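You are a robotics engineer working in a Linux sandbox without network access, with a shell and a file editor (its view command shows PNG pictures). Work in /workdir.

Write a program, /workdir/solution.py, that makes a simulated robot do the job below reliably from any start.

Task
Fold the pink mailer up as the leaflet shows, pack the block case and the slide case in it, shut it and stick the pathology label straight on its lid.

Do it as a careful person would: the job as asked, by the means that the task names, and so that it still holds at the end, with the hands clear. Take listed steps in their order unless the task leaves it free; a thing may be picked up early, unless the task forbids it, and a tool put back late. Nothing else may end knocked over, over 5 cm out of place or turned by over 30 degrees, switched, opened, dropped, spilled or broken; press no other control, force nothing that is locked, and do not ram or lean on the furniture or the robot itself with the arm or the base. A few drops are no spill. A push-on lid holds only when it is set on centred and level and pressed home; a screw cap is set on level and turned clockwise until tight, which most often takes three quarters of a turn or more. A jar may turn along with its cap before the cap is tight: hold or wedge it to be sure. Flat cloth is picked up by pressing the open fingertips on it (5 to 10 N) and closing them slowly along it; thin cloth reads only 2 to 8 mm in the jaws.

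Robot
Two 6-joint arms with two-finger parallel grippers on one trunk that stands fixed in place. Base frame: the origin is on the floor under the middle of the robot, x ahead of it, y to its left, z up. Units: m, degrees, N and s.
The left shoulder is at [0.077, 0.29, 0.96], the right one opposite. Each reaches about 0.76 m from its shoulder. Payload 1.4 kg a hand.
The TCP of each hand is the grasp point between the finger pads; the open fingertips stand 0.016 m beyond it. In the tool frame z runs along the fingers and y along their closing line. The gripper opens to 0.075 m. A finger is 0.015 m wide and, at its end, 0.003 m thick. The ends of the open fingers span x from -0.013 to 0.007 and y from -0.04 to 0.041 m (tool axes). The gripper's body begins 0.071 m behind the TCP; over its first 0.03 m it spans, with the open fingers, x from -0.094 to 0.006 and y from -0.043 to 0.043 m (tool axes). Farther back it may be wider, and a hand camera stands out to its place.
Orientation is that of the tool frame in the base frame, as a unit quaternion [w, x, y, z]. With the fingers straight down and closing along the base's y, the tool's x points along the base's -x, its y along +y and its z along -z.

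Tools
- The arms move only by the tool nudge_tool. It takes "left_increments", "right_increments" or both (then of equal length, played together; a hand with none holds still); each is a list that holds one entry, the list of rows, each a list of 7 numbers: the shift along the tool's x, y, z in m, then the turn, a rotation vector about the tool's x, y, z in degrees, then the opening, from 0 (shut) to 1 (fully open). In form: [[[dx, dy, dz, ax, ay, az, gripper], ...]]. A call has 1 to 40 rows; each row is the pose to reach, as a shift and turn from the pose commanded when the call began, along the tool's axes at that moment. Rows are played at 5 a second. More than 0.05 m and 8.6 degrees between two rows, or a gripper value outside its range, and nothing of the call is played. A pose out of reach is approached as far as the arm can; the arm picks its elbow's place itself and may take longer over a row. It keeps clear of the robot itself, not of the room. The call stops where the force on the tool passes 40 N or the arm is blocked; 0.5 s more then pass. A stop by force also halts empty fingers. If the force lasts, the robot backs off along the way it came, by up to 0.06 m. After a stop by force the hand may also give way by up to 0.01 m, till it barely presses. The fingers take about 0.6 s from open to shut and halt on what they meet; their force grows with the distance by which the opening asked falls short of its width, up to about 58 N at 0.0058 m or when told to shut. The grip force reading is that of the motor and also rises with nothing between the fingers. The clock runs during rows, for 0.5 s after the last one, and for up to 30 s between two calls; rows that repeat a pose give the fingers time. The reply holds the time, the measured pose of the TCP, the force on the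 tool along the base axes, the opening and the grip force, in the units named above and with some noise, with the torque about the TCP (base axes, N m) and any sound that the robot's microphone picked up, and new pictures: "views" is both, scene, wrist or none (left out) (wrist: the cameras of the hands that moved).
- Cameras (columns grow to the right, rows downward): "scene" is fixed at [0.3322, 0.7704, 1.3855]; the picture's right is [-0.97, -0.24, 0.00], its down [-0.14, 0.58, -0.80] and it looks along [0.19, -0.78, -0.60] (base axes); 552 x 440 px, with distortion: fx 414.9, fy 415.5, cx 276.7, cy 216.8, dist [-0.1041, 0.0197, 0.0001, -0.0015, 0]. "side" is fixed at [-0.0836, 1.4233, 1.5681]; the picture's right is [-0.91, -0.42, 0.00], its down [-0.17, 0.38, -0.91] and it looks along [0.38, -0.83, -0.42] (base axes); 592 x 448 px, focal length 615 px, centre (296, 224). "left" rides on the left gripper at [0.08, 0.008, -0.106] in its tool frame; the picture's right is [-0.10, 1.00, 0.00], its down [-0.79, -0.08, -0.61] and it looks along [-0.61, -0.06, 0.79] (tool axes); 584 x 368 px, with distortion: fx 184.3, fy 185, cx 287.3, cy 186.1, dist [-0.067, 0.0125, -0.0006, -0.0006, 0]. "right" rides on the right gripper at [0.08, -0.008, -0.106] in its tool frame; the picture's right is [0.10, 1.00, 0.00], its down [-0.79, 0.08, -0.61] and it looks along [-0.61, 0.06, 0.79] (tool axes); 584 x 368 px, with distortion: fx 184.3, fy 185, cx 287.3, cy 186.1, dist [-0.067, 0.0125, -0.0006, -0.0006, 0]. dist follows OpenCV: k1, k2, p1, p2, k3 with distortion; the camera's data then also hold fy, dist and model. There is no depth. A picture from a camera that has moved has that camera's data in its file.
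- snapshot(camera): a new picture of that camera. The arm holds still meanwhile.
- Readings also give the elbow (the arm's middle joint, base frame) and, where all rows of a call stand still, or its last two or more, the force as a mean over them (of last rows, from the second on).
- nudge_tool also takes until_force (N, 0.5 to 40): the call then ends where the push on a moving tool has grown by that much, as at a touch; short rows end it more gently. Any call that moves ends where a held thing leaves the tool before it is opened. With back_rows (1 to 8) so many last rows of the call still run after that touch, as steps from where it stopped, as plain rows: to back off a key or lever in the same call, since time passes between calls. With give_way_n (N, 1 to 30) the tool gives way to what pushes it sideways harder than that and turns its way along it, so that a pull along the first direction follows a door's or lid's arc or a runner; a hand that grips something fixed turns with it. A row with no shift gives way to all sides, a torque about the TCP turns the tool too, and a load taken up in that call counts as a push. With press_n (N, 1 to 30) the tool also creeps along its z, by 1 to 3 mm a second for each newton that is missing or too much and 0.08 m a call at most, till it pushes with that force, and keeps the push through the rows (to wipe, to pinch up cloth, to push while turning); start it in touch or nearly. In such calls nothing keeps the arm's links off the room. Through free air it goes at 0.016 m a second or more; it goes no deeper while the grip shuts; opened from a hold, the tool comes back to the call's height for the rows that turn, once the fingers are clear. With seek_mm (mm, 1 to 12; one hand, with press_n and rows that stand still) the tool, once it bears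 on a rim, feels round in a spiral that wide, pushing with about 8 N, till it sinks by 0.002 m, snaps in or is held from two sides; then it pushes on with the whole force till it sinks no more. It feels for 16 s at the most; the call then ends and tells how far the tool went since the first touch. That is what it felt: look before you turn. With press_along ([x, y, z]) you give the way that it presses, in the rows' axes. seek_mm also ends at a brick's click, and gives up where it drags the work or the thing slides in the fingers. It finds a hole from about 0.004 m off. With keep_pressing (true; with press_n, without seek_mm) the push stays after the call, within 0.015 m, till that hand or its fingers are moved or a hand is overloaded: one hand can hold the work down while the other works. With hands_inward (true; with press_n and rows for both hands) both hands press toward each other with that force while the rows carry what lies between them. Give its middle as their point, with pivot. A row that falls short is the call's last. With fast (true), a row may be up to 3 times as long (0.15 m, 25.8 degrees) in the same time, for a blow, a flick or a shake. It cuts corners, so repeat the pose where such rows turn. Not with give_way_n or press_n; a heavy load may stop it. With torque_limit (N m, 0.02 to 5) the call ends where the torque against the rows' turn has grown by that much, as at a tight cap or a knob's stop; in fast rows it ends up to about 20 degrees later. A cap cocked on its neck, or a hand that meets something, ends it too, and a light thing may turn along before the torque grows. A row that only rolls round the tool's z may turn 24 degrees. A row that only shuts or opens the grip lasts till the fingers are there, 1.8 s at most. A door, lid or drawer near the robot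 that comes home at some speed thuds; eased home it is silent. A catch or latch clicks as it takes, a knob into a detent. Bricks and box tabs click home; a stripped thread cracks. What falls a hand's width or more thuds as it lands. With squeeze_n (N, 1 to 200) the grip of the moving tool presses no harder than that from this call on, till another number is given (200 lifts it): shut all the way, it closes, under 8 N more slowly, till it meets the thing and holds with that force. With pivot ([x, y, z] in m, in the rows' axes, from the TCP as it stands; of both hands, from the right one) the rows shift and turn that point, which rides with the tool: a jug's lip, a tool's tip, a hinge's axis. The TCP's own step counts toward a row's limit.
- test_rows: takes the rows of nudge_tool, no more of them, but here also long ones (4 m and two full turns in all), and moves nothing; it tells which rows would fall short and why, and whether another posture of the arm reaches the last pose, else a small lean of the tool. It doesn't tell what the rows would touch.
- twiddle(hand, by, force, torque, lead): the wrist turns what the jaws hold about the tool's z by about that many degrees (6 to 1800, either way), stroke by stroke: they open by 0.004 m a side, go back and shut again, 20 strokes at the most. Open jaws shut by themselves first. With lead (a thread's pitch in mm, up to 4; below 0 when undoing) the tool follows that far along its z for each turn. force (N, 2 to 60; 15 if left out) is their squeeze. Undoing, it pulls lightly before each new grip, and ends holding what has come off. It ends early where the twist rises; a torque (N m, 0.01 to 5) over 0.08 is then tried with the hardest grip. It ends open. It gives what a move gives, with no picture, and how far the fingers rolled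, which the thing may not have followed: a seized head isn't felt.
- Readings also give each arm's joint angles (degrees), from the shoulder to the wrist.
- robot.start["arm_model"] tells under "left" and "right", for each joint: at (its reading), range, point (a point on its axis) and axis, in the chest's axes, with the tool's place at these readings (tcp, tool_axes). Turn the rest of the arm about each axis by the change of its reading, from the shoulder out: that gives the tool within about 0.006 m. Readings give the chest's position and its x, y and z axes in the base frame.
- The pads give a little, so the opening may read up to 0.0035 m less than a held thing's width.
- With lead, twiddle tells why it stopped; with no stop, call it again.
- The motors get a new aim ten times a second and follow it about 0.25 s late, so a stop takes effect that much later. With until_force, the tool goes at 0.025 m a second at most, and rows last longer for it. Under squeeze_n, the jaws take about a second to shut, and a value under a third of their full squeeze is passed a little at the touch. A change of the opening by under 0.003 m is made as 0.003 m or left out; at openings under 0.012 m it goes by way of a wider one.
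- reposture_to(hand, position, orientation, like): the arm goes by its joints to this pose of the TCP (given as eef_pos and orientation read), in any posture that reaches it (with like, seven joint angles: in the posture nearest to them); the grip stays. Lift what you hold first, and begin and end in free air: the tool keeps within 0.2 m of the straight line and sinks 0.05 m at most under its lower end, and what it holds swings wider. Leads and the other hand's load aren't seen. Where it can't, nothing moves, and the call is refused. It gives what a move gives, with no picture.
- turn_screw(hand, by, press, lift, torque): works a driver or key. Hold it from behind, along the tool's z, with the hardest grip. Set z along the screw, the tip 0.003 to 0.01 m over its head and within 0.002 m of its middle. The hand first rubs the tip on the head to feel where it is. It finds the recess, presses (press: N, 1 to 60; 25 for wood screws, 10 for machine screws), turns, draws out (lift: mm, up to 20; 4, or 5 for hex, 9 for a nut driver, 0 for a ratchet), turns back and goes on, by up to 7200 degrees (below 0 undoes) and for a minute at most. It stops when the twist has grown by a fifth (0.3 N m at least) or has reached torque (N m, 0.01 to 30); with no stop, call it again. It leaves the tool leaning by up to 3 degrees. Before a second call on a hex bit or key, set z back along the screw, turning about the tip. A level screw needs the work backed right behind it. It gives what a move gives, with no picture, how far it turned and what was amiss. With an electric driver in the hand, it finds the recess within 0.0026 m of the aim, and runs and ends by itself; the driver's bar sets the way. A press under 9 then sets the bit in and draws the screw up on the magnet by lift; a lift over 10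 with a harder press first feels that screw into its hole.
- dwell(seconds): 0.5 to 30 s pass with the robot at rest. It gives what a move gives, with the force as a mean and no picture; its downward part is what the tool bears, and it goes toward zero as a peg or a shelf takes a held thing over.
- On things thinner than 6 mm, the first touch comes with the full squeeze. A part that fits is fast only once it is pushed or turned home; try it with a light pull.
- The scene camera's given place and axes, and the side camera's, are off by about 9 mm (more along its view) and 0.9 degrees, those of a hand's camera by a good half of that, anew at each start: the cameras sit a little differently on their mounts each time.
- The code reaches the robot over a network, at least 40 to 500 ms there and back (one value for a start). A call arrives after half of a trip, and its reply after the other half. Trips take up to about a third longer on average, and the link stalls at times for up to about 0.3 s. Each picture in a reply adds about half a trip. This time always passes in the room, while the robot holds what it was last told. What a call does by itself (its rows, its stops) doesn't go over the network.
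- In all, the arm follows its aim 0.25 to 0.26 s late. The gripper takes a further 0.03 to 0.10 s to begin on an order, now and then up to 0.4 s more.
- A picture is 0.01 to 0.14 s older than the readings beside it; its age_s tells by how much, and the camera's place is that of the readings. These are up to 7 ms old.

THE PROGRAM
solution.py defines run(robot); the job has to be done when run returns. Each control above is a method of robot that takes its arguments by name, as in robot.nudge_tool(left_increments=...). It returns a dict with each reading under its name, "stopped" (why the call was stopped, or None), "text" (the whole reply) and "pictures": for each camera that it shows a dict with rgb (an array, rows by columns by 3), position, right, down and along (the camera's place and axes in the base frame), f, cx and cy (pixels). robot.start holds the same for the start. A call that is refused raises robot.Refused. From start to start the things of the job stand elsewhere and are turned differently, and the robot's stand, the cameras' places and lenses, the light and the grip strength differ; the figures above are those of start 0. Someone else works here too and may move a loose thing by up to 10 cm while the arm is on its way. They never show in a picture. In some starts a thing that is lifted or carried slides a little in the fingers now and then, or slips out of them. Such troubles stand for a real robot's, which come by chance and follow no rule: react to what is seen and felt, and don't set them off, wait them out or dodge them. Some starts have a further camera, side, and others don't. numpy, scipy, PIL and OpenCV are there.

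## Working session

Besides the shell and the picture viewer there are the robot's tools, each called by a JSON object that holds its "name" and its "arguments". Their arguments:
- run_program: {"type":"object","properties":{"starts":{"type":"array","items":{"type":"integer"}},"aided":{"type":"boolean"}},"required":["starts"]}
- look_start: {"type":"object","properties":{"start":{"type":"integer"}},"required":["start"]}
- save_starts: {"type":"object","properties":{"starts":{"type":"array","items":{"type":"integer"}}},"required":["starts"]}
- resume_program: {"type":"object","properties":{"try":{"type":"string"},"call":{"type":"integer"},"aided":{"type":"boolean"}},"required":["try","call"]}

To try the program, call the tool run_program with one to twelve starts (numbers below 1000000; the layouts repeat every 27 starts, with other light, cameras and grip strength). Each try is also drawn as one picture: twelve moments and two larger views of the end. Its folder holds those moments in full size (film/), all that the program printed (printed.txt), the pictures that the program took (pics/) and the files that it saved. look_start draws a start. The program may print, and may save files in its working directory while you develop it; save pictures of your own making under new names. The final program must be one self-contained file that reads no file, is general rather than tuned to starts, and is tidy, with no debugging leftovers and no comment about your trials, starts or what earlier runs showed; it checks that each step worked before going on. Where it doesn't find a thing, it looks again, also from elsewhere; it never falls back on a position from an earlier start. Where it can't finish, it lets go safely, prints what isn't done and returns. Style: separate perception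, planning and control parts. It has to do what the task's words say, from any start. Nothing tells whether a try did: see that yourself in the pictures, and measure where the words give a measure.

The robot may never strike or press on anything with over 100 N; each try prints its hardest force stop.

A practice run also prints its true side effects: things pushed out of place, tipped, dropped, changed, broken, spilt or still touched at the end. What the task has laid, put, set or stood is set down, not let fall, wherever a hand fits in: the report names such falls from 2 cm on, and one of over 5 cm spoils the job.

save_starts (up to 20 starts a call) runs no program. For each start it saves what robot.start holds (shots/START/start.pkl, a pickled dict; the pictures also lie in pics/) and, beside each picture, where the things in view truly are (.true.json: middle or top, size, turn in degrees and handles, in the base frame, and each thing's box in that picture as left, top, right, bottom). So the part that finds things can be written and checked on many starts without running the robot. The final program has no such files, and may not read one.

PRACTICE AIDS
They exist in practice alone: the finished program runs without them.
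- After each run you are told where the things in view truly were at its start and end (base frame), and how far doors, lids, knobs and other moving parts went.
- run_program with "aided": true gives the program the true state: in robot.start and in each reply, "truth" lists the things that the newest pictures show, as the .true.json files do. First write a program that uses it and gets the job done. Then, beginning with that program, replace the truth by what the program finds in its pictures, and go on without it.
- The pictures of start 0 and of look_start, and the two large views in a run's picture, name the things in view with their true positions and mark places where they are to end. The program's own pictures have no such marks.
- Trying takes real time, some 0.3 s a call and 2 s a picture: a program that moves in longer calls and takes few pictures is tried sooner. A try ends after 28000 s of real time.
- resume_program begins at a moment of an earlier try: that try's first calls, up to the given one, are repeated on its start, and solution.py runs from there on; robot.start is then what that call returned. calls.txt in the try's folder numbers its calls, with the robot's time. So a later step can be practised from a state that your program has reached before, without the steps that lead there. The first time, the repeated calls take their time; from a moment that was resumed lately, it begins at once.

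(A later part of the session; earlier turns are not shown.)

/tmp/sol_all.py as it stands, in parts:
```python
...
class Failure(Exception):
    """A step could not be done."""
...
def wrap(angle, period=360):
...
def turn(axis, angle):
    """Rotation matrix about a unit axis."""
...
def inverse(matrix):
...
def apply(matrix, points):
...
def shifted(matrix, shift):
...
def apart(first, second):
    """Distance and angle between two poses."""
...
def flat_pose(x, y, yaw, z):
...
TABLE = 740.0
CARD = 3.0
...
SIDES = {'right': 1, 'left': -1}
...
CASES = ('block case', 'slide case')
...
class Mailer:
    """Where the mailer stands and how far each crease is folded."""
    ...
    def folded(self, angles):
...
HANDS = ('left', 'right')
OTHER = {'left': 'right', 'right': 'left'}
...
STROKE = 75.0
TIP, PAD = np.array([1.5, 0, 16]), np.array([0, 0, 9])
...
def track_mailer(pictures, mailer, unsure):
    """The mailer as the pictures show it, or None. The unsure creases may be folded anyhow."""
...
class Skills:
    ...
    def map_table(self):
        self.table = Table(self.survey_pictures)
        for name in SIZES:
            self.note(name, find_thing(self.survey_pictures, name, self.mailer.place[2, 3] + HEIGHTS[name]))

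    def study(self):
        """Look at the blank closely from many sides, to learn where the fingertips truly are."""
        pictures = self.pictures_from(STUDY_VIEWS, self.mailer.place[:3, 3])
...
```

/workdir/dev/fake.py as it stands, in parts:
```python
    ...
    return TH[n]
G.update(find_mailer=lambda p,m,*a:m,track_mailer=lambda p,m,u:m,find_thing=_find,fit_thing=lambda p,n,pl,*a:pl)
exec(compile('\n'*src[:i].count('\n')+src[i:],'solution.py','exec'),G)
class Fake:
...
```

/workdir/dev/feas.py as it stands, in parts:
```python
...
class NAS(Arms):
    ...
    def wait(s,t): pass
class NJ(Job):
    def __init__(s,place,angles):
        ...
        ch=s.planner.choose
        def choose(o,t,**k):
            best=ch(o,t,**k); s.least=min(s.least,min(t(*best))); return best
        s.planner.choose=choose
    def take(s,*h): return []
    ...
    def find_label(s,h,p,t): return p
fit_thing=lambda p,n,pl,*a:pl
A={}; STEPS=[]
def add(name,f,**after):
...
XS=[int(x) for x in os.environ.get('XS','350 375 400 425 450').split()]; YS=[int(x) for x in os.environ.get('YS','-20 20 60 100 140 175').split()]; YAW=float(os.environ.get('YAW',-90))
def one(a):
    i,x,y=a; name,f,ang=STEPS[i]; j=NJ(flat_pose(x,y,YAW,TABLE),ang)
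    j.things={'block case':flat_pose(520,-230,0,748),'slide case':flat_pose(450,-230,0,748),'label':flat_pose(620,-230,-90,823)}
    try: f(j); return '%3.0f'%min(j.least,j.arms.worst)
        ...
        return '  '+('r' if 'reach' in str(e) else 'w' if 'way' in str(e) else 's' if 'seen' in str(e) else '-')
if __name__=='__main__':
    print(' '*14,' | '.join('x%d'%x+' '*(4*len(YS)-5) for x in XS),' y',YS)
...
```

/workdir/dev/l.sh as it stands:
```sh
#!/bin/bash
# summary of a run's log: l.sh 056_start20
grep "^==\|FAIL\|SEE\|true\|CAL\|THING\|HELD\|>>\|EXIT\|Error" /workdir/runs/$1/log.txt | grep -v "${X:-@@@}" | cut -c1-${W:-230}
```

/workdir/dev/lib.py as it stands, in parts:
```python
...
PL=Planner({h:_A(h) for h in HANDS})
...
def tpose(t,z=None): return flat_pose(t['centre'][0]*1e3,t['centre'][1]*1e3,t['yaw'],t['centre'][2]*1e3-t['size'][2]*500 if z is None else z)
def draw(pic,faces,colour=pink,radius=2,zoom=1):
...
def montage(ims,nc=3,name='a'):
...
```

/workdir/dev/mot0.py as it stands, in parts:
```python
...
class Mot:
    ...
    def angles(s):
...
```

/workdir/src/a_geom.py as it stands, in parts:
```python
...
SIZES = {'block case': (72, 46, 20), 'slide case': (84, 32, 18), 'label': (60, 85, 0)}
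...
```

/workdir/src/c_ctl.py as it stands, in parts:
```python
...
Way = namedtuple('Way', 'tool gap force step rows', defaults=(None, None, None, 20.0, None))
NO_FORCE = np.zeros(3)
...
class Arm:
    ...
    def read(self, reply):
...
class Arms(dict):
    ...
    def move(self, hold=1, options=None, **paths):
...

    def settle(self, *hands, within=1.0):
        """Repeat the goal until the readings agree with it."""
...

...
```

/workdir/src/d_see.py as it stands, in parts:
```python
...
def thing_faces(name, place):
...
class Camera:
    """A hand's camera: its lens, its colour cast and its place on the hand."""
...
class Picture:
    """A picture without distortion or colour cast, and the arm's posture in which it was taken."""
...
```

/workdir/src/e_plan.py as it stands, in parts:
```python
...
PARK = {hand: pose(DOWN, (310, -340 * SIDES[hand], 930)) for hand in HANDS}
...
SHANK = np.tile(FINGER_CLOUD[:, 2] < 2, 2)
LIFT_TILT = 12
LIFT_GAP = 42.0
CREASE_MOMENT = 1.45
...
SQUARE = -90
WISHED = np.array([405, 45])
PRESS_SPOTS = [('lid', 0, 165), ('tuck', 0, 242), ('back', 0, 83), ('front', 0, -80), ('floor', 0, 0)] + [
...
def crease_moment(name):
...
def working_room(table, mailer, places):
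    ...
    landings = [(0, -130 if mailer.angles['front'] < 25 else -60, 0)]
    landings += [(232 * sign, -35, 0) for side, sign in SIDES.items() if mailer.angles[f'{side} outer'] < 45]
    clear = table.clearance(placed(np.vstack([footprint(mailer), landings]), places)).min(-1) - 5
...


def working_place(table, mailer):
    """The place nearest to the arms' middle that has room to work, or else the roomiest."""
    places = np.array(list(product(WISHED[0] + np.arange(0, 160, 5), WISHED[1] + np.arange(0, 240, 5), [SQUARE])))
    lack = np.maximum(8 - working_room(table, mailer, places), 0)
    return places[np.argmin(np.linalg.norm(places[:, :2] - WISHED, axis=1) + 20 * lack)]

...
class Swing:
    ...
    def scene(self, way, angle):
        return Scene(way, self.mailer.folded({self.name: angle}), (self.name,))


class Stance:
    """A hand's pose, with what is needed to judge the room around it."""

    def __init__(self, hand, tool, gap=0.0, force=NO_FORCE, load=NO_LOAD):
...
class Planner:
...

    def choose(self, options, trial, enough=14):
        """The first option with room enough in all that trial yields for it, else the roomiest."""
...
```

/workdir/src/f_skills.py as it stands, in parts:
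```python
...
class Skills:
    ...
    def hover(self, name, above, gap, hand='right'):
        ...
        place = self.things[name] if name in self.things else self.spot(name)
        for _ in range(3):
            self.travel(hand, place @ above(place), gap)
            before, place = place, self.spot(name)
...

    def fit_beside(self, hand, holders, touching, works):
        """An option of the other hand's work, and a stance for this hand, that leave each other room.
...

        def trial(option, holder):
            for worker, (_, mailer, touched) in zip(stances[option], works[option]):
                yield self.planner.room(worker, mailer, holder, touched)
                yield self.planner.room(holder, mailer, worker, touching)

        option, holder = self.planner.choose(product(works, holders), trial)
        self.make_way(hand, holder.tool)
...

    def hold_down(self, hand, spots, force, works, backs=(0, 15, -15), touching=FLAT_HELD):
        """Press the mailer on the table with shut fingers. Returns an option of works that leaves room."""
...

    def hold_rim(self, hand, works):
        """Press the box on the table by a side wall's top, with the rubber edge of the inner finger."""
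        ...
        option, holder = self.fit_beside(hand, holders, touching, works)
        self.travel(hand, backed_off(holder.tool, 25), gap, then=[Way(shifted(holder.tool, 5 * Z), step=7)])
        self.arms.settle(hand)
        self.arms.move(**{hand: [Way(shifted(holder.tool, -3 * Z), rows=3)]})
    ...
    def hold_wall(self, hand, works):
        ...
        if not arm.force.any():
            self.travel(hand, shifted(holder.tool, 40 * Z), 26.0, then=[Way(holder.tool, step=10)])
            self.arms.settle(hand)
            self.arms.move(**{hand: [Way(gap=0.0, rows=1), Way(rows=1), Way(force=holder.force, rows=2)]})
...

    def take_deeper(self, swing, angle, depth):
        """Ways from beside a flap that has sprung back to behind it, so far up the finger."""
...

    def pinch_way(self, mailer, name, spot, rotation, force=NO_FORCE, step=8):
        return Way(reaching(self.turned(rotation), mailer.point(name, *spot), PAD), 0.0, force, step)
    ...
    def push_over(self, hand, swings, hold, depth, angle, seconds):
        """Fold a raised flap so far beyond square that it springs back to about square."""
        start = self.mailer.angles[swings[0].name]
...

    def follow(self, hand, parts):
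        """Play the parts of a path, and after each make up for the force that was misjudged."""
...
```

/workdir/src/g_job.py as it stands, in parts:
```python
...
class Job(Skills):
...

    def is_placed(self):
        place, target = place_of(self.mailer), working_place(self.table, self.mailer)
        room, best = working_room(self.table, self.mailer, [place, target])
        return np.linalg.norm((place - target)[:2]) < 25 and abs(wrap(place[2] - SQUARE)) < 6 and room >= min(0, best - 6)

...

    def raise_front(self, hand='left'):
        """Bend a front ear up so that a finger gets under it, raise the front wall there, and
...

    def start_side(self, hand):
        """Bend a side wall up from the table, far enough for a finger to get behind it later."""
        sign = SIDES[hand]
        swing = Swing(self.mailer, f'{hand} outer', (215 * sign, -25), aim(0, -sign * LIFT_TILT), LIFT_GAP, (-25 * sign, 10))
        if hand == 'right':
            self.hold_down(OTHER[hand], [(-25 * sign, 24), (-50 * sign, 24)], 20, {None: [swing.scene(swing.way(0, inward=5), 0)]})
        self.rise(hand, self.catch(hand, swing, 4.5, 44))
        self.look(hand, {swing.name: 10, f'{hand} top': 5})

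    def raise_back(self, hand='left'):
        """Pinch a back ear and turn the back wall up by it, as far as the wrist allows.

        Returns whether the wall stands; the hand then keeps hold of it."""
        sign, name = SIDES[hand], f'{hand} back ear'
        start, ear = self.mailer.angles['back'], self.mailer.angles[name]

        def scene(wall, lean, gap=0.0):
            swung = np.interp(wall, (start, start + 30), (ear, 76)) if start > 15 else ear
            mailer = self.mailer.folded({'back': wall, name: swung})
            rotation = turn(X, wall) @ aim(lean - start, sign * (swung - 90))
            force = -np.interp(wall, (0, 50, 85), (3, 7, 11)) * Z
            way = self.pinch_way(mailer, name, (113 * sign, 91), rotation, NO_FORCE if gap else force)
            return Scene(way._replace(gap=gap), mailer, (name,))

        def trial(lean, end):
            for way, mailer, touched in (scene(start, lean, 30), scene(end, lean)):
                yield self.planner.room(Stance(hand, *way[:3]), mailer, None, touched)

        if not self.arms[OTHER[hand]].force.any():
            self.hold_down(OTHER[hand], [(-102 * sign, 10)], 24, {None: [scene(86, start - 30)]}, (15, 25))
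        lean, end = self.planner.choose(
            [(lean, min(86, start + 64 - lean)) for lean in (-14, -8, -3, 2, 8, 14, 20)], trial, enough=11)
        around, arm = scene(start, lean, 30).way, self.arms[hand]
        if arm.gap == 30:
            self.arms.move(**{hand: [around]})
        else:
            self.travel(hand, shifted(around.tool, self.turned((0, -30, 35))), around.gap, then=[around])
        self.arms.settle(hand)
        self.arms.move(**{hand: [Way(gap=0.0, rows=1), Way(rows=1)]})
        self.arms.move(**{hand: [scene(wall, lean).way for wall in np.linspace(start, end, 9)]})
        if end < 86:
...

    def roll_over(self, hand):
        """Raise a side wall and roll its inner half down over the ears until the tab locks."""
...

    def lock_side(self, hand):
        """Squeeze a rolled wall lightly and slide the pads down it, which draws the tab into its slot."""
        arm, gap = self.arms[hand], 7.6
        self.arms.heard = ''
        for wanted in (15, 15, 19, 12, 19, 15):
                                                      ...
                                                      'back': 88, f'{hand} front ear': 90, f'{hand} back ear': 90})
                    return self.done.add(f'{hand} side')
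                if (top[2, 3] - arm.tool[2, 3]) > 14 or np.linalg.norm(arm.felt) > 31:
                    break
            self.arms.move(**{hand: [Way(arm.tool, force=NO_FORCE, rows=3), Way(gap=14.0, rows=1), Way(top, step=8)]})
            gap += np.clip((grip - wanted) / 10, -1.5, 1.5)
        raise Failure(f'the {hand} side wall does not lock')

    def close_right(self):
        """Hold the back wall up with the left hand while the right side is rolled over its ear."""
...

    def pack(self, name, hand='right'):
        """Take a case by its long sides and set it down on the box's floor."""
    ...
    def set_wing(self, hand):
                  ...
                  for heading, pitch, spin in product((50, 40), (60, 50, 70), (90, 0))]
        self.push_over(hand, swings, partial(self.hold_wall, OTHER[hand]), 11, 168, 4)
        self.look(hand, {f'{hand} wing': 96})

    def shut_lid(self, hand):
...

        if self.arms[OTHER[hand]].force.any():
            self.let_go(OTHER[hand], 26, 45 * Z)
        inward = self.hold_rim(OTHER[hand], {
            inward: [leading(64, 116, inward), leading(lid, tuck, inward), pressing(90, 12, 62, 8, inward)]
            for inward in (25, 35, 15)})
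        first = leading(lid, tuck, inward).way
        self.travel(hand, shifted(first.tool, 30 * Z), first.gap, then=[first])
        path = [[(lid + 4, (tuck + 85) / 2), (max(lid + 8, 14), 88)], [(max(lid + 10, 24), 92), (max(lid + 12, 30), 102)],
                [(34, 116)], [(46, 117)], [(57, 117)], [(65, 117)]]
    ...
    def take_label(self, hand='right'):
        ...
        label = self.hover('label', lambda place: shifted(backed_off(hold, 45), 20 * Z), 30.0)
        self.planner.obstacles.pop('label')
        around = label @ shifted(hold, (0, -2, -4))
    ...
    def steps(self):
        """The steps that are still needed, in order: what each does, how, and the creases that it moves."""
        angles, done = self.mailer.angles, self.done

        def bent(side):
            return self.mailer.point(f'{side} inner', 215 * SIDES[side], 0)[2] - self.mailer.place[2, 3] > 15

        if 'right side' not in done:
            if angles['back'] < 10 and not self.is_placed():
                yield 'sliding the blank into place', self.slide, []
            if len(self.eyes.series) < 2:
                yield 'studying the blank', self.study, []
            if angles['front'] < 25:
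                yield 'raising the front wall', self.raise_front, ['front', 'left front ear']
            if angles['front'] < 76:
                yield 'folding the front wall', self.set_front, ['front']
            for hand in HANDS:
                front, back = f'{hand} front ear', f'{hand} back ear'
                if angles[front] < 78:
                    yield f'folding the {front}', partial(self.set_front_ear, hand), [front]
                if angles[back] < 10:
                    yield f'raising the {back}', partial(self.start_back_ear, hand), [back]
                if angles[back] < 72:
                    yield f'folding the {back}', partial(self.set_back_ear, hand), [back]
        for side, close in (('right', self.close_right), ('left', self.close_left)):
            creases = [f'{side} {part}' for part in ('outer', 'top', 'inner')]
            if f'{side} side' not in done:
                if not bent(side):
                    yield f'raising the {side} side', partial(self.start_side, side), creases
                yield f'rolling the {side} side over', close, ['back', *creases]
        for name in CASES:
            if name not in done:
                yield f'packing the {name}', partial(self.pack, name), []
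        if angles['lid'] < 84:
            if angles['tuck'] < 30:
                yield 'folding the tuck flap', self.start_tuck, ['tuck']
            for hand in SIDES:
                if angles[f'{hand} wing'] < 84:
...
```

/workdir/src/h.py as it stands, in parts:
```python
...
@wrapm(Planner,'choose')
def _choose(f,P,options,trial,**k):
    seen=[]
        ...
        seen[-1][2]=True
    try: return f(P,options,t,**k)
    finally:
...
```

```bash
cd /workdir && python3 - <<'E'
import re
def sub(path,old,new,cnt=1):
    s=open(path).read(); assert old in s,(path,old[:60]); open(path,'w').write(s.replace(old,new,cnt))
def between(path,a,b,new):
    s=open(path).read(); i=s.index(a); j=s.index(b,i); open(path,'w').write(s[:i]+new+s[j:])
G='src/g_job.py'; F='src/f_skills.py'; P='src/e_plan.py'; C='src/c_ctl.py'
sub(C,'within=1.0):','within=2.5):'); sub(C,'''        for _ in range(3):
            off''','''        for _ in range(2):
            off''')
sub(P,'LIFT_TILT = 12\n','LIFT_LEANS = ((0, 12), (0, 22), (12, 22), (20, 26))\n')
between(G,"    def raise_front(self","    def raise_back(self",'''    def start_ear(self, hand, wall):
        """Bend a flat ear up from the table, far enough for a finger to get behind it later."""
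        sign, name, (flip, angle) = SIDES[hand], f'{hand} {wall} ear', (1, 60) if wall == 'back' else (-1, 44)
        swings = [Swing(self.mailer, name, (128.3 * sign, 76 * flip), aim(back, -sign * tilt), LIFT_GAP, (-25 * sign, 40 * flip))
                  for back, tilt in LIFT_LEANS]
        swing = self.hold_floor(OTHER[hand], 28, {swing: swing.catching(6, angle) for swing in swings})
        self.rise(hand, self.catch(hand, swing, 6, angle), 22)
        self.look(hand, {name: 18})

    def start_front(self, hand='left'):
        """Get a finger under the front wall where its bent ear leaves a gap, and bend the wall up."""
        sign = SIDES[hand]
        swing = Swing(self.mailer, 'front', (103 * sign, -111.5), aim(15, 0, 90 * sign), 70.0, (60 * sign, 22))
        self.hold_floor(OTHER[hand], 28, {swing: swing.catching(6, 62, f'{hand} front ear')})
        self.rise(hand, self.catch(hand, swing, 5.5, 62), 30)
        self.look(hand, {'front': 25})

    def push_front(self, angle, seconds, hand='left'):
        sign = SIDES[hand]
        swings = [Swing(self.mailer, 'front', (60 * sign, -114.5), aim(back, -10 * sign, 90 * sign)) for back in (15, 5)]
        self.push_over(hand, swings, partial(self.hold_floor, OTHER[hand], 28), 15, angle, seconds)

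    def front_ear_scene(self, hand, wall, angle, lean, spin, gap=0.0):
        sign, name = SIDES[hand], f'{hand} front ear'
        mailer = self.mailer.folded({'front': wall, name: angle})
        way = self.pinch_way(mailer, name, (109 * sign, -99), aim(lean, 0, sign * (spin - 90)))
        return Scene(way._replace(gap=gap), mailer, (name, 'front'))

    def straighten_ear(self, hand):
        """Pinch a bent front ear and bend it back, or it would jam on the side wall's blank."""
        wall, ear = self.mailer.angles['front'], self.mailer.angles[f'{hand} front ear']
        scene = partial(self.front_ear_scene, hand)
        lean, flip = self.hold_floor(OTHER[hand], 28, {
            (lean, flip): [scene(wall, ear, lean, ear + flip, 36), scene(88, -26, 2, flip - 26)]
            for lean, flip in product(np.clip(90 - wall, 0, (30, 22)), (180, 0))})
        around = scene(wall, ear, lean, ear + flip, 36).way
        self.travel(hand, backed_off(around.tool, 35), around.gap, then=[
            around, scene(90 - lean, ear, lean, ear + flip, 10).way._replace(rows=4), Way(gap=0.0, rows=1), Way(rows=1)])
        bent = scene(88, -26, 2, flip - 26).way
        self.arms.move(**{hand: [scene(88, ear / 2, 2, ear / 2 + flip).way._replace(force=self.turned(3 * Y)),
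                                 bent._replace(force=self.turned(2 * Y))]})
        self.rise(hand, [Way(shifted(bent.tool, self.turned(-15 * Y)), 45.0, NO_FORCE, rows=3)], 40)
        self.look(hand, {'front': max(wall, 48), f'{hand} front ear': -3})

    def set_front_ear(self, hand):
        """Pinch an ear of the standing front wall and turn it in, far enough for it to stay square."""
        start = self.mailer.angles[f'{hand} front ear']

        def scene(lean, angle, spin=None, gap=0.0):
            return self.front_ear_scene(hand, 90 - lean, angle, lean, angle if spin is None else spin, gap)

        lean, spin = self.hold_floor(OTHER[hand], 16, {
            (lean, spin): [scene(lean, start, spin, 36), scene(lean, 90), scene(lean, 162)]
            for lean, spin in product((4, 13), np.maximum(start, (30, 40, 50)))}, enough=8)
        around = scene(lean, start, spin, 38).way
        self.travel(hand, backed_off(around.tool, 35), around.gap, then=[
            around, *(scene(lean, start + share * (spin - start), spin, 17 * (1 - share)).way._replace(rows=2)
                      for share in (0, 0.5, 1)), Way(rows=1)])
        self.arms.move(**{hand: [scene(lean, angle).way for angle in np.linspace(spin, 162, 10)[1:]]})
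        self.arms.wait(5)
        ways = [scene(lean, angle).way for angle in np.linspace(162, 92, 6)[1:]]
        self.rise(hand, [*ways, Way(gap=22.0, rows=1), Way(rows=1)], 35)
        self.look(hand, {f'{hand} front ear': 94})

    def set_back_ear(self, hand):
        """Fold an ear of the lying back wall over, far enough for it to stay square."""
        sign = SIDES[hand]
        swings = [Swing(self.mailer, f'{hand} back ear', (128.3 * sign, 80), aim(back, -sign * inward))
                  for back, inward in ((15, 15), (30, 15), (35, 25))]
        self.push_over(hand, swings, partial(self.hold_floor, OTHER[hand], 20), 13, 166, 3)

''')
between(G,"    def roll_over(self","    def lock_side(self",'''    def start_side(self, hand):
        """Bend a side wall up from the table while the other hand holds the box."""
        sign, holder = SIDES[hand], apply(inverse(self.mailer.place) @ self.arms[OTHER[hand]].goal, TIP)
        swings = [(Swing(self.mailer, f'{hand} outer', (215 * sign, -10), aim(back, -sign * tilt), LIFT_GAP, holder[:2]),)
                  for back, tilt in LIFT_LEANS]
        swing, = self.planner.choose(swings, lambda swing: self.planner.trial(hand, swing.catching(5, 54, f'{hand} inner')))
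        self.rise(hand, self.catch(hand, swing, 4.5, 54))
        self.look(hand, {swing.name: 18, f'{hand} top': 3})

    def roll_over(self, hand):
        """Raise a side wall and roll its inner half down over the ears, between the two fingers.

        Returns whether it went all the way."""
        sign, arm = SIDES[hand], self.arms[hand]
        outer, top, inner = (f'{hand} {part}' for part in ('outer', 'top', 'inner'))
        start, bent = self.mailer.angles[outer], self.mailer.angles[top] + self.mailer.angles[inner]

        def scene(wall, over, lean, load=1.0):
            mailer = self.mailer.folded({outer: wall, top: over / 2, inner: over / 2})
            frames, early, straddling = mailer.frames(), wall + over < 75, over > 64
            tilt = np.interp(over, (45, 65, 85, 105, 125), (15, 25, 20, 10, 0))
            gap = np.interp(over, (65, 85, 105, 125, 145, 162, 178), (64, 60, 53, 43, 31, 20, 10))
            gap = gap if straddling else np.interp(wall + over, (45, 125), (10, 62))
            rotation = aim(lean * np.interp(wall, (30, 80), (0.3, 1)), -sign * (tilt + 0.8 * (90 - wall) * straddling))
            point = apply(frames[inner], (sign * (215 if early else 198), -6, -1.25))
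            tool = reaching(self.turned(rotation), point, np.array([7, sign * (gap / 2 + 1.25), -1 if early else 16]))
            push = frames[outer][:3, 2] * (wall - start) / 50 if straddling and wall < 90 else frames[inner][:3, 2]
            force = load * crease_moment(top) / (48 if straddling or wall >= 90 else 115) * push
            return Scene(Way(tool, gap, force, 8), mailer, (outer, top, inner, f'{hand} front ear', f'{hand} back ear'))

        path = [(start, bent)] + [(wall, max(bent, over)) for wall, over in ((32, 16), (45, 22), (62, 28), (78, 36), (90, 45))
                                  if wall > min(start + 5, 89)]
        rolling = [(90, over) for over in (65, 85, 105, 125, 145, 162, 178) if over > bent]
        lean, = self.planner.choose([(30,), (26,), (34,), (20,)], lambda lean: self.planner.trial(
            hand, [scene(*point, lean) for point in (path + rolling)[::-2]]), enough=8)
        first = scene(start, bent, lean, 0.3).way
        behind = shifted(first.tool, self.turned((sign * (14 if bent <= 64 else 6), 0, 0)))
        self.travel(hand, backed_off(behind, 35), first.gap, then=[Way(behind, step=10), first])
        for part in (path[1:], rolling[:-4], rolling[-4:-2], rolling[-2:]):
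            self.arms.move(**{hand: [Way(), *(scene(*point, lean).way for point in part)]})
            if arm.tool[2, 3] - arm.goal[2, 3] > 20:
                return False
        return True

''')
sub(G,"""                    return self.done.add(f'{hand} side')
""","""                    self.done.add(f'{hand} side')
                    return True
""")
sub(G,"""        raise Failure(f'the {hand} side wall does not lock')
""","""            if arm.width < 4:
                break
        return False
""")
sub(G,'''draws the tab into its slot."""''','''draws the tab into its slot.

        Returns whether it clicked; the hand then keeps hold of the wall."""''')
between(G,"    def close_right(self","    def pack(self",'''    def close_side(self, hand):
        """Make a side wall while the other hand holds the box."""
        creases = [f'{hand} {part}' for part in ('outer', 'top', 'inner')]
        for _ in range(7):
            if self.mailer.point(creases[2], 215 * SIDES[hand], 0)[2] - self.mailer.place[2, 3] < 18:
                self.start_side(hand)
            elif self.roll_over(hand) and self.lock_side(hand):
                return
            else:
                self.let_go(hand, STROKE)
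                self.look(hand, dict(zip(creases, (50, 50, 20))))
        raise Failure(f'the {hand} side wall does not lock')

    def close_right(self):
        """Hold the back wall up with the left hand while the right side is rolled over its ear."""
        if not any(self.raise_back() for _ in range(3)):
            raise Failure('the back wall does not come up')
        self.let_go('right', self.arms['right'].gap + 26 * (self.mailer.angles['right outer'] > 14))
        self.look('right', {'back': 86})
        if self.mailer.angles['back'] < 75:
            raise Failure('the back wall has slipped')
        self.close_side('right')
        self.let_go('left', 18, self.turned((-10, -25, 50)))
        self.look('left')

    def close_left(self):
        if not self.arms['right'].force.any():
            self.hold_wall('right', {None: []})
        self.close_side('left')
        for hand in HANDS:
            self.let_go(hand, 24, -80 * self.arms[hand].goal[:3, 2])
        self.look('left', {'left outer': 90, 'right outer': 90})

    def shift_box(self, hand='left'):
        """Slide the box by its front wall to where both hands reach all around it."""
        arm, target = self.arms[hand], flat_pose(*working_place(self.table, self.mailer), self.mailer.place[2, 3])
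        self.hold_wall(hand, {None: []})
        end = target @ inverse(self.mailer.place) @ arm.goal
        self.make_way(hand, end)
        self.arms.move(**{hand: [Way(force=-1 * Z, rows=2), Way(end, step=12)]})
        self.mailer = Mailer(target, self.mailer.angles)
        self.let_go(hand, 26, 45 * Z)
        self.look(hand)

''')
sub(G,"""        if not self.arms[OTHER[hand]].force.any():
            self.hold_down(OTHER[hand], [(-102 * sign, 10)], 24, {None: [scene(86, start - 30)]}, (15, 25))
""","""        if not self.arms[OTHER[hand]].force.any() or start < 15:
            works = {None: [scene(86, start - 30)]}
            if self.mailer.angles[f'{OTHER[hand]} outer'] > 14:
                self.hold_wall(OTHER[hand], works)
            else:
                self.hold_down(OTHER[hand], [(-102 * sign, 10)], 24, works, (15, 25))
""")
between(G,"        def bent(side):","        for name in CASES:\n            if name not in done","""        if 'right side' not in done:
            if angles['back'] < 10 and not self.is_placed():
                yield 'sliding the blank into place', self.slide, []
            if len(self.eyes.series) < 2:
                yield 'studying the blank', self.study, []
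            if angles['front'] < 70:
                if angles['front'] < 16:
                    if angles['left front ear'] < 9:
                        yield 'bending a front ear up', partial(self.start_ear, 'left', 'front'), ['left front ear']
                    yield 'bending the front wall up', self.start_front, ['front']
                for hand in HANDS:
                    if angles[f'{hand} front ear'] > 6:
                        if angles['front'] < 36:
                            yield 'raising the front wall', partial(self.push_front, 92, 1), ['front']
                        yield f'straightening the {hand} front ear', partial(self.straighten_ear, hand), ['front', f'{hand} front ear']
                yield 'folding the front wall', partial(self.push_front, 150, 6), ['front']
            for hand in HANDS:
                front, back = f'{hand} front ear', f'{hand} back ear'
                if angles[front] < 78:
                    yield f'folding the {front}', partial(self.set_front_ear, hand), [front]
                if angles[back] < 10:
                    yield f'bending the {back} up', partial(self.start_ear, hand, 'back'), [back]
                if angles[back] < 72:
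                    yield f'folding the {back}', partial(self.set_back_ear, hand), [back]
            yield 'making the back and right walls', self.close_right, ['back', 'right outer', 'right top', 'right inner']
        if 'left side' not in done:
            yield 'making the left wall', self.close_left, ['left outer', 'left top', 'left inner']
        if angles['lid'] < 40 and not self.is_placed(45, 10):
            yield 'sliding the box into place', self.shift_box, []
""")
sub(G,"        angles, done = self.mailer.angles, self.done\n\n","        angles, done = self.mailer.angles, self.done\n")
sub(G,"def is_placed(self):","def is_placed(self, shift=25, swing=6):")
sub(G,"np.linalg.norm((place - target)[:2]) < 25 and abs(wrap(place[2] - SQUARE)) < 6 and","np.linalg.norm((place - target)[:2]) < shift and abs(wrap(place[2] - SQUARE)) < swing and")
sub(G,"""        self.push_over(hand, swings, partial(self.hold_wall, OTHER[hand]), 11, 168, 4)
        self.look(hand, {f'{hand} wing': 96})
""","""        self.push_over(hand, swings, partial(self.hold_wall, OTHER[hand]), 11, 168, 4)
""")
sub(G,"self.planner.obstacles.pop('label')","self.planner.obstacles.pop('label', None)")
# skills
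between(F,'''        """Fold a raised flap so far''',"    def follow(self",'''        """Fold a raised flap to an angle, hold it there for a while, and see how far it springs back."""
        name, rest = swings[0].name, rest_angle(angle)
        start = self.mailer.angles[name]
        swing = hold(works={swing: [swing.scene(swing.rolling(a, depth), a) for a in (angle, (angle + start) / 2, start)]
                            for swing in swings})
        behind = shifted(swing.rolling(start, depth).tool, 12 * swing.outward)
        self.travel(hand, backed_off(behind, depth + 15), 0.0, then=[
            Way(behind, step=10), swing.rolling(start, depth, load=0.2), swing.rolling(start + 15, depth, load=0.6)])
        self.bend(hand, swing, depth, start + 15, angle)
        self.arms.wait(seconds)
        back = [swing.rolling(a, depth, step=10, load=load)
                for a, load in zip(np.linspace(angle, rest - 6, 4)[1:], (0.6, 0.2, 0))]
        self.arms.move(**{hand: back + [Way(backed_off(back[-1].tool, 35))]})
        self.look(hand, {name: rest + 8})

''')
between(F,"    def take_deeper(self","    def pinch_way(self","")
sub(F,"def fit_beside(self, hand, holders, touching, works):","def fit_beside(self, hand, holders, touching, works, enough=14):")
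sub(F,"self.planner.choose(product(works, holders), trial)","self.planner.choose(product(works, holders), trial, enough)")
between(F,"    def hold_down(self","    def hold_rim(self",'''    def approach(self, hand, tool, gap):
        """Bring a hand close to the mailer that nothing holds, and see that it still stands where it did."""
        self.travel(hand, tool, gap)
        seen = track_mailer(self.eyes.take(*HANDS), self.mailer, ())
        if seen is not None and max(apart(seen.place, self.mailer.place)) > 7:
            self.mailer = seen
            raise Failure('the mailer has moved')

    def hold_down(self, hand, spots, force, works, backs=(0, 15, -15), enough=14):
        """Press the mailer on the table with shut fingers. Returns an option of works that leaves room."""
        sign, arm = SIDES[hand], self.arms[hand]
        holders = [Stance(hand, reaching(self.turned(aim(back, -sign * inward, sign * spin)),
                                         apply(self.mailer.place, (*spot, CARD))), 0.0, -force * Z)
                   for spot, back, inward, spin in product(spots, backs, (30, 42, 18, 52), (0, 45, 90))]
        holders.sort(key=lambda holder: max(apart(arm.goal, holder.tool)) >= 8)
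        option, holder = self.fit_beside(hand, holders, FLAT_HELD, works, enough)
        if arm.force.any():
            if max(apart(arm.goal, holder.tool)) < 8:
                self.arms.move(**{hand: [Way(force=holder.force, rows=2)]})
                return option
            self.let_up(hand)
        self.approach(hand, shifted(holder.tool, 18 * Z), 0.0)
        self.arms.move(**{hand: [Way(holder.tool, step=7), Way(force=holder.force, rows=3)]})
        return option

    def hold_floor(self, hand, force, works, enough=14):
        return self.hold_down(hand, [(x * SIDES[hand], 24) for x in (25, 50)], force, works, enough=enough)

''')
sub(F,"""        self.travel(hand, backed_off(holder.tool, 25), gap, then=[Way(shifted(holder.tool, 5 * Z), step=7)])
""","""        self.approach(hand, backed_off(holder.tool, 25), gap)
        self.arms.move(**{hand: [Way(shifted(holder.tool, 5 * Z), step=7)]})
""")
sub(F,"""            self.travel(hand, shifted(holder.tool, 40 * Z), 26.0, then=[Way(holder.tool, step=10)])
""","""            self.approach(hand, shifted(holder.tool, 40 * Z), 26.0)
            self.arms.move(**{hand: [Way(holder.tool, step=10)]})
""")
sub(F,"""        def trial(option, holder):
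            for worker""","""        def trial(option, holder):
            yield self.planner.room(holder, self.mailer, Stance(OTHER[hand], PARK[OTHER[hand]]), touching)
            for worker""")
sub(P,"""        return Scene(way, self.mailer.folded({self.name: angle}), (self.name,))
""","""        return Scene(way, self.mailer.folded({self.name: angle}), (self.name,))

    def catching(self, push, angle, *touched):
        \"\"\"The scenes in which the flat flap is caught by its edge and bent to an angle.\"\"\"
        return [self.scene(self.way(a, inward=push), a)._replace(touched=(self.name, *touched)) for a in (angle, 0)]
""")
sub(P,"""    def choose(self, options""","""    def trial(self, hand, scenes):
        \"\"\"The room in each scene of some work, with the other hand where it is.\"\"\"
        for way, mailer, touched in scenes:
            yield self.room(Stance(hand, *way[:3]), mailer, None, touched)

    def choose(self, options""")
between(G,"        def trial(lean, end):","        if not self.arms[OTHER[hand]].force.any() or start","")
sub(G,"""            [(lean, min(86, start + 64 - lean)) for lean in (-14, -8, -3, 2, 8, 14, 20)], trial, enough=11)""","""            [(lean, min(86, start + 64 - lean)) for lean in (-14, -8, -3, 2, 8, 14, 20)],
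            lambda lean, end: self.planner.trial(hand, (scene(start, lean, 30), scene(end, lean))), enough=11)""")
sub(P,"(232 * sign, -35, 0)","(232 * sign, -15, 0)")
sub(P,"""    places = np.array(list(product(WISHED[0] + np.arange(0, 160, 5), WISHED[1] + np.arange(0, 240, 5), [SQUARE])))
    lack = np.maximum(8 - working_room(table, mailer, places), 0)
    return places[np.argmin(np.linalg.norm(places[:, :2] - WISHED, axis=1) + 20 * lack)]""","""    wished = BOX_PLACE if mailer.angles['left outer'] > 80 else BLANK_PLACE
    places = np.array(list(product(wished[0] + np.arange(0, 160, 5), wished[1] + np.arange(0, 240, 5), [SQUARE])))
    lack = np.maximum(8 - working_room(table, mailer, places), 0)
    return places[np.argmin(np.linalg.norm(places[:, :2] - wished, axis=1) + 20 * lack)]""")
sub(P,"WISHED = np.array([405, 45])","BLANK_PLACE, BOX_PLACE = (408, 45), (410, 20)")
s=open('src/h.py').read().replace("def _choose(f,P,options,trial,**k):","def _choose(f,P,options,trial,*a,**k):").replace("try: return f(P,options,t,**k)","try: return f(P,options,t,*a,**k)"); open('src/h.py','w').write(s)
s=open('dev/feas.py').read().replace("520,-230,0,748","520,-230,-90,748").replace("450,-230,0,748","450,-230,-90,748").replace("def choose(o,t,**k):\n            best=ch(o,t,**k)","def choose(o,t,*a,**k):\n            best=ch(o,t,*a,**k)").replace("fit_thing=lambda","track_mailer=lambda p,m,u:m\nfit_thing=lambda"); open('dev/feas.py','w').write(s)
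E
cat > dev/feas_steps.py <<'E'
add('ear catch',lambda j:j.start_ear('left','front'),left_front_ear=20)
add('start front',lambda j:j.start_front(),front=25)
add('raise front',lambda j:j.push_front(92,1),front=45)
add('straighten',lambda j:j.straighten_ear('left'),front=48,left_front_ear=0)
add('set front',lambda j:j.push_front(150,1),front=86)
for h in HANDS:
    add(h[0]+' front ear',lambda j,h=h:j.set_front_ear(h),**{h+'_front_ear':94})
    add(h[0]+' back catch',lambda j,h=h:j.start_ear(h,'back'),**{h+'_back_ear':17})
    add(h[0]+' back ear',lambda j,h=h:j.set_back_ear(h),**{h+'_back_ear':94})
add('close r',lambda j:j.close_right(),right_outer=51,right_top=49,right_inner=9,back=42,left_back_ear=80)
add('close r2',lambda j:j.close_right(),right_top=60,right_inner=40)
add('close r3',lambda j:j.close_right(),right_outer=90,right_top=86,right_inner=94,back=88,left_back_ear=80)
add('close l',lambda j:j.close_left(),left_outer=90,left_top=86,left_inner=94,left_back_ear=90)
add('pack block',lambda j:j.pack('block case'))
add('pack slide',lambda j:j.pack('slide case'))
add('tuck',lambda j:j.start_tuck(),tuck=44)
add('r wing',lambda j:j.set_wing('right'),right_wing=96)
add('l wing',lambda j:j.set_wing('left'),left_wing=96)
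add('lid',lambda j:j.shut_lid('left'),lid=91,tuck=89)
add('label',lambda j:j.stick_label())
E
export OMP_NUM_THREADS=1 OPENBLAS_NUM_THREADS=1; XS="390 410 440" YS="20 60 110 175" timeout 550 python3 dev/feas.py 2>&1 | tail -30
```

```text
               x390            | x410            | x440             y [20, 60, 110, 175]
ear catch       20  20  20  20 |  20  20  20  20 |  20  20  20  20
start front     20  20  20  20 |  20  20  20  20 |  20  20  20  19
raise front     18  18  18  18 |  18  18  18  18 |  18  18  18  18
straighten      20  20  20  18 |  20  20  20  20 |  20  20  20  18
set front       20  20  20  20 |  20  20  20  20 |  20  20  20  20
l front ear     10  10  10  10 |  10  10  10  10 |  10  10  10  10
l back catch    20  20  20  20 |  20  20  20  20 |  20  20  20  18
l back ear      20  20  20  20 |  20  20  20  20 |  20  20  20  18
r front ear      9   9   9   9 |   9   9   9   r |   9   9   9   -
r back catch    14  14  14  14 |  14  14  14  14 |  14  14  14  14
r back ear      14  14  14   - |  14  14  14   - |  14  14   -   -
close r          7   7   3   - |   9   9   9   9 |   7   7   9   9
close r2         8   5   2  12 |  12  12  12  12 |  12  12  12  12
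close r3         8   5   2  12 |  12  12  12  12 |  12  12  12  12
close l          5   6   8   8 |   6   7   8   8 |   7   8   8   8
pack block       8   8   8   5 |   8   8   8   5 |   8   8   8   r
pack slide       6   6   6   - |   6   6   6   - |   6   6   5   -
tuck            16  20  20  20 |  20  20  20  20 |  20  20  20  20
r wing          11   8   8   6 |  12   8   8   7 |  13   8   8   7
l wing          12   8   5   1 |  12   8   6   1 |  12  10   8   4
lid             17  17  14  15 |   r  12  20  20 |   r  19   r   4
label           20  20  20  20 |  20  20  20  20 |  20  20  20  20
```

```bash
cd /workdir
export OMP_NUM_THREADS=1 OPENBLAS_NUM_THREADS=1; WHY=1 XS="410 440" YS="20 110" timeout 300 python3 dev/feas.py lid 2>&1 | tail -8
cat > /tmp/q.py <<'E'
exec(open('/workdir/dev/feas.py').read().split("if __name__")[0])
i=[s[0] for s in STEPS].index('r back ear')
m=Mailer(flat_pose(410,170,-90,TABLE)).folded(STEPS[i][2]); sign=1
for back,inw,spin in product((15,30,40,50),(5,15,25),(0,45,90)):
    sw=Swing(m,'right back ear',(128.3,80),aim(back,-inw,spin))
    print((back,inw,spin),[int(PL.room(Stance('right',*sw.rolling(a,13)[:3]),m.folded({'right back ear':a}),None,('right back ear',))) for a in (17,90,130,166)],end='; ')
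E
python3 /tmp/q.py
```

```text
               x410    | x440     y [20, 110]
pack slide       6   6 |   6   5
lid              r  20 |   r   r
lid 410 20 a place is out of the left arm's reach ['shut_lid', 'travel', 'route']
lid 440 20 a place is out of the left arm's reach ['shut_lid', 'travel', 'route']
lid 440 110 a place is out of the left arm's reach ['shut_lid', 'travel', 'route']
(15, 5, 0) [20, -110, -110, -110]; (15, 5, 45) [20, -110, -110, -110]; (15, 5, 90) [20, -110, -110, -110]; (15, 15, 0) [20, 20, -110, -110]; (15, 15, 45) [20, 17, -110, -110]; (15, 15, 90) [20, 20, -110, -110]; (15, 25, 0) [20, 20, 20, 20]; (15, 25, 45) [20, 20, 20, 13]; (15, 25, 90) [20, 20, 20, 20]; (30, 5, 0) [19, 20, 16, 4]; (30, 5, 45) [20, 20, -16, -110]; (30, 5, 90) [12, 20, 18, -110]; (30, 15, 0) [18, 20, 13, 0]; (30, 15, 45) [20, 20, 20, 14]; (30, 15, 90) [16, 20, 20, 20]; (30, 25, 0) [17, 20, 11, 2]; (30, 25, 45) [18, 20, 20, 19]; (30, 25, 90) [20, 20, 20, 18]; (40, 5, 0) [15, 2, 2, 2]; (40, 5, 45) [16, 20, 18, 0]; (40, 5, 90) [0, 20, 18, 17]; (40, 15, 0) [10, 5, 1, -1]; (40, 15, 45) [9, 20, 20, 4]; (40, 15, 90) [6, 20, 16, 16]; (40, 25, 0) [6, 8, 0, 0]; (40, 25, 45) [0, 20, 20, 9]; (40, 25, 90) [10, 20, 14, 11]; (50, 5, 0) [-9, -1, -1, -1]; (50, 5, 45) [-2, 20, 13, 0]; (50, 5, 90) [0, 12, 9, 18]; (50, 15, 0) [-13, 0, -1, -1]; (50, 15, 45) [-10, 20, 12, -1]; (50, 15, 90) [0, 14, 5, 16]; (50, 25, 0) [-16, 0, -1, -1]; (50, 25, 45) [-19, 20, 13, 0]; (50, 25, 90) [0, 15, 1, 12]; 
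```

```bash
cd /workdir && cat > dev/ed.py <<'E'
G='/workdir/src/g_job.py'; F='/workdir/src/f_skills.py'; P='/workdir/src/e_plan.py'; C='/workdir/src/c_ctl.py'; D='/workdir/src/d_see.py'; A='/workdir/src/a_geom.py'; H='/workdir/src/h.py'
def sub(path,old,new,cnt=1):
    s=open(path).read(); assert old in s,(path,old[:70]); open(path,'w').write(s.replace(old,new,cnt))
def between(path,a,b,new):
    s=open(path).read(); i=s.index(a); j=s.index(b,i); open(path,'w').write(s[:i]+new+s[j:])
E
python3 - <<'E'
exec(open('/workdir/dev/ed.py').read())
sub(G,"""aim(back, -sign * inward))
                  for back, inward in ((15, 15), (30, 15), (35, 25))]""","""aim(back, -sign * inward, sign * spin))
                  for back, inward, spin in ((15, 15, 0), (15, 25, 0), (30, 25, 45), (35, 30, 90))]""")
sub(G,"""        inward = self.hold_rim(OTHER[hand], {
            inward: [leading(64, 116, inward), leading(lid, tuck, inward), pressing(90, 12, 62, 8, inward)]
            for inward in (25, 35, 15)})
        first = leading(lid, tuck, inward).way
        self.travel(hand, shifted(first.tool, 30 * Z), first.gap, then=[first])
""","""        inward = self.hold_rim(OTHER[hand], {
            inward: [above(inward), leading(64, 116, inward), leading(lid, tuck, inward), pressing(90, 12, 62, 8, inward)]
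            for inward in (25, 35, 15, 45)})
        self.travel(hand, *above(inward).way[:2], then=[leading(lid, tuck, inward).way])
""")
sub(G,"""        if self.arms[OTHER[hand]].force.any():
            self.let_go(OTHER[hand], 26, 45 * Z)
        inward =""","""        def above(inward):
            way, mailer, touched = leading(lid, tuck, inward)
            return Scene(Way(shifted(way.tool, self.turned((0, -10, 22))), way.gap, NO_FORCE), mailer, touched)

        if self.arms[OTHER[hand]].force.any():
            self.let_go(OTHER[hand], 26, 45 * Z)
        inward =""")
E
export OMP_NUM_THREADS=1 OPENBLAS_NUM_THREADS=1; XS="390 410 440" YS="20 60 110 175" timeout 500 python3 dev/feas.py "r back ear" lid 2>&1 | tail -8
cat >> dev/lib.py <<'E'
class _O: pass
def load_look(run,i):
    d=pickle.load(open(f'/workdir/runs/{run}/looks/{i:03d}.pkl','rb')); pics=[]
    for q in d['pics']:
        c=Camera.__new__(Camera); c.arm=_O(); c.arm.offsets=q['offsets']; c.arm.hand=q['hand']; c.error,c.given,c.focal=q['error'],q['given'],q['focal']
        p=Picture.__new__(Picture); p.camera,p.hand,p.joints,p.slack,p.jitter=c,q['hand'],q['joints'],q['slack'],np.zeros(6)
        p.rgb=np.float32(q['rgb']); p.soft=cv2.GaussianBlur(p.rgb,(0,0),1.2); p.blocked=np.float32(np.unpackbits(q['blocked'])[:256000].reshape(400,640)); pics.append(p)
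    return d,pics
def true_thing(d,name): return tpose(d['truth']['pathology label' if name=='label' else name])
E
cat > /tmp/q.py <<'E'
exec(open('/workdir/dev/lib.py').read())
d,pics=load_look('056_start20',2); print(d['name'],d['z'])
montage([draw(p,sum((thing_faces(n,true_thing(d,n)) for n in SIZES),[]),green)[40:360,40:600] for p in pics[3:]]+[draw(pics[1],None)[40:360,40:600]],2)
E
python3 /tmp/q.py; dev/l.sh 056_start20 | grep THING | head;  dev/l.sh 056_start17 | grep THING | head
```

```text
               x390            | x410            | x440             y [20, 60, 110, 175]
r back ear      14  14  14  14 |  14  14  14  14 |  14  14  14  16
pack slide       6   6   6   - |   6   6   6   - |   6   6   5   -
lid             20   9  14  15 |  20  20  10  20 |  19  20  20  18
slide case 746.9196215974523
 THING#1 block case 0.70 [563.9 -237.0 748.3]-86.9 err[1.1 0.9 0.3]0.1
 THING#2 slide case 0.18 NONE
 THING#3 label 0.23 NONE
 THING#9 block case 0.69 [564.2 -237.6 746.3]-87.0 err[1.6 1.1 -1.7]0.0
 THING#10 slide case 0.19 NONE
 THING#11 label 0.23 NONE
 THING#1 block case 0.70 [535.8 -277.7 750.6]-89.1 err[-2.5 -4.1 2.6]-1.1
 THING#2 slide case 0.51 [469.4 -278.3 747.2]-88.2 err[-2.6 1.5 -0.8]-0.2
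 THING#3 label 0.70 [639.1 -266.8 823.9]-88.5 err[-10.3 -1.6 0.9]-0.5
 THING#15 block case 0.71 [535.1 -286.1 748.4]-89.2 err[5.9 -5.1 0.4]-1.2
 THING#16 slide case 0.51 [463.5 -284.4 745.9]-88.5 err[3.3 -4.6 -2.1]-0.5
 THING#17 label 0.70 [633.4 -273.1 822.6]-88.8 err[-4.1 -7.4 -0.4]-0.8
```

View /workdir/v/a.png

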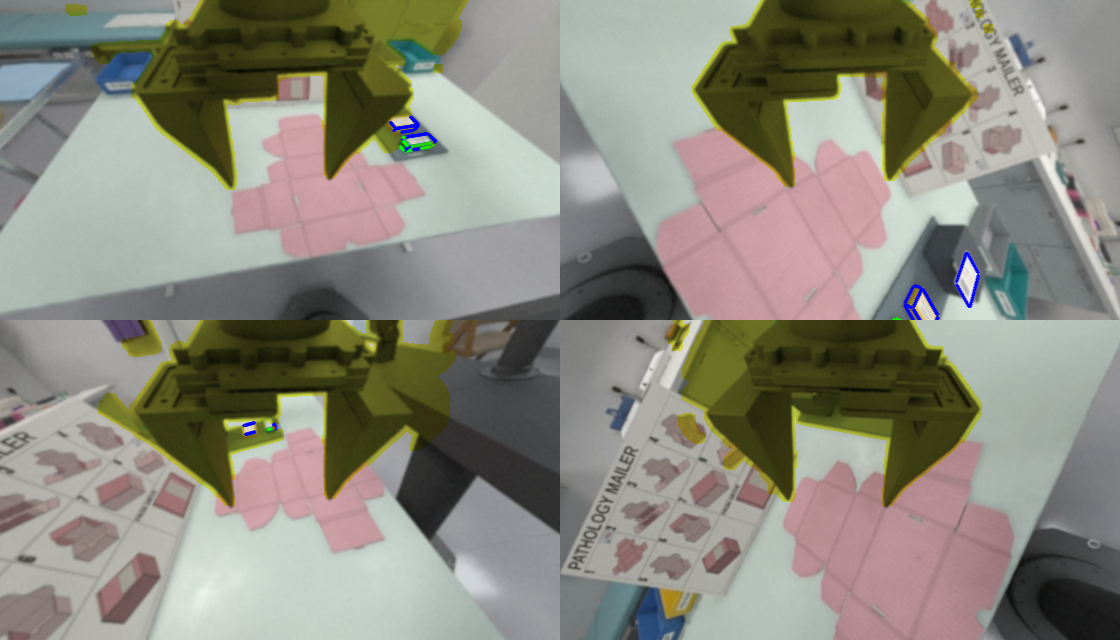

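```bash
cd /workdir && python3 - <<'E'
exec(open('/workdir/dev/ed.py').read())
sub(G,"""            if angles['front'] < 70:
""","""            for name in SIZES:
                if name not in self.things:
                    yield f'finding the {name}', partial(self.spot, name), []
            if angles['front'] < 70:
""")
E
cat > dev/m1.py <<'E'
TWEAK={'peek':['catch','bend','push_over','straighten','set_front_ear','raise_back','roll_over','lock_side','shift_box','pack','start_tuck','shut_lid','follow','lay_label','take_label'],'cams':['scene']}
E
./mk dev/m0.py; timeout 560 dev/all.sh 20 17 0 1 2 4 8 9 26 11 7 25 2>&1 | cut -c1-260
```

```text
20: slides 2 at [408.0 65.0 -90.0] then [410.0 20.0 -90.0] call 271 772s N   0!
17: slides 3 at [413.0 45.0 -90.0] then [413.0 45.0 -90.0] call 275 781s N   0!
0: slides 1 at [408.0 145.0 -90.0] then [408.0 145.0 -90.0] call 137 387s N Stopped: folding the right front ear did not work. Not done: folding the right front ear,   5  FAILURE a pose is out of the right arm's reach commands<set_front_ear; 1  FAILURE folding
1: slides 2 at [433.0 45.0 -90.0] then [433.0 45.0 -90.0] call 276 778s N   0!
2: slides 1 at [408.0 180.0 -90.0] then [408.0 180.0 -90.0] call 112 289s N Stopped: folding the right front ear did not work. Not done: folding the right front ear,   5  FAILURE there is no room for the hands choose<fit_beside<hold_down; 1  FAILURE folding th
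4: slides 3 at [408.0 80.0 -90.0] then [410.0 20.0 -90.0] call 276 788s N   0!
8: slides 3 at [413.0 160.0 -90.0] then [410.0 20.0 -90.0] call 273 780s N   0!
9: slides 3 at [418.0 105.0 -90.0] then [415.0 20.0 -90.0] call 278 797s N   0!
26: slides 3 at [443.0 55.0 -90.0] then [443.0 55.0 -90.0] call 277 772s N   0!
11: slides 2 at [408.0 135.0 -90.0] then [410.0 20.0 -90.0] call 269 763s N   0!
7: slides 2 at [408.0 170.0 -90.0] then [410.0 50.0 -90.0] call 269 756s N   0!
25: slides 2 at [408.0 100.0 -90.0] then [410.0 20.0 -90.0] call 269 769s N   0!
```

```bash
cd /workdir && python3 - <<'E'
exec(open('/workdir/dev/ed.py').read())
sub(G,"def front_ear_scene(self, hand, wall, angle, lean, spin, gap=0.0):","def front_ear_scene(self, hand, wall, angle, lean, spin, gap=0.0, slant=0):")
sub(G,"""        way = self.pinch_way(mailer, name, (109 * sign, -99), aim(lean, 0, sign * (spin - 90)))
""","""        way = self.pinch_way(mailer, name, ((109 + slant / 3) * sign, slant / 5 - 99),
                             aim(lean, 0, sign * (spin - 90)) @ turn(Y, -slant))
""")
between(G,"        def scene(lean, angle, spin=None, gap=0.0):","        self.rise(hand, [*ways, Way(gap=22.0",'''        def scene(slant, angle, spin=None, gap=0.0):
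            return self.front_ear_scene(hand, 86 - slant / 3, angle, 4 + slant / 3, spin or angle, gap, slant)

        slant, spin = self.hold_floor(OTHER[hand], 16, {
            (slant, spin): [scene(slant, 162), scene(slant, start, spin, 36), scene(slant, 90), scene(slant, 130)]
            for slant, spin in product((0, 10, 20), np.maximum(start, (30, 45)))}, enough=8)
        around = scene(slant, start, spin, 38).way
        self.travel(hand, backed_off(around.tool, 35), around.gap, then=[
            around, *(scene(slant, start + share * (spin - start), spin, 17 * (1 - share)).way._replace(rows=2)
                      for share in (0, 0.5, 1)), Way(rows=1)])
        self.arms.move(**{hand: [scene(slant, angle).way for angle in np.linspace(spin, 162, 10)[1:]]})
        self.arms.wait(5)
        ways = [scene(slant, angle).way for angle in np.linspace(162, 92, 6)[1:]]
''')
E
export OMP_NUM_THREADS=1 OPENBLAS_NUM_THREADS=1; XS="390 410 440" YS="20 60 110 145 185" timeout 500 python3 dev/feas.py "front ear" 2>&1 | tail -8; ./mk dev/m0.py; timeout 400 dev/all.sh 0 2 | cut -c1-250; ./mk dev/m1.py;  timeout 400 dev/all.sh 20 | cut -c1-250
```

```text
               x390                | x410                | x440                 y [20, 60, 110, 145, 185]
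l front ear     10  10  10  10  10 |  10  10  10  10  10 |  10  10  10  10  10
r front ear      9   9   9   9   5 |   9   9   9   9   9 |   9   9   9   9   8
0: slides 2 at [408.0 145.0 -90.0] then [410.0 20.0 -90.0] call 269 763s N   1  FAILURE a pose is out of the right arm's reach commands<let_go<withdraw; 0!
2: slides 2 at [408.0 180.0 -90.0] then [410.0 70.0 -90.0] call 266 752s N   1  FAILURE a pose is out of the left arm's reach commands<let_go<withdraw; 0!
20: slides 2 at [408.0 65.0 -90.0] then [410.0 20.0 -90.0] call 435 772s N   0!
```

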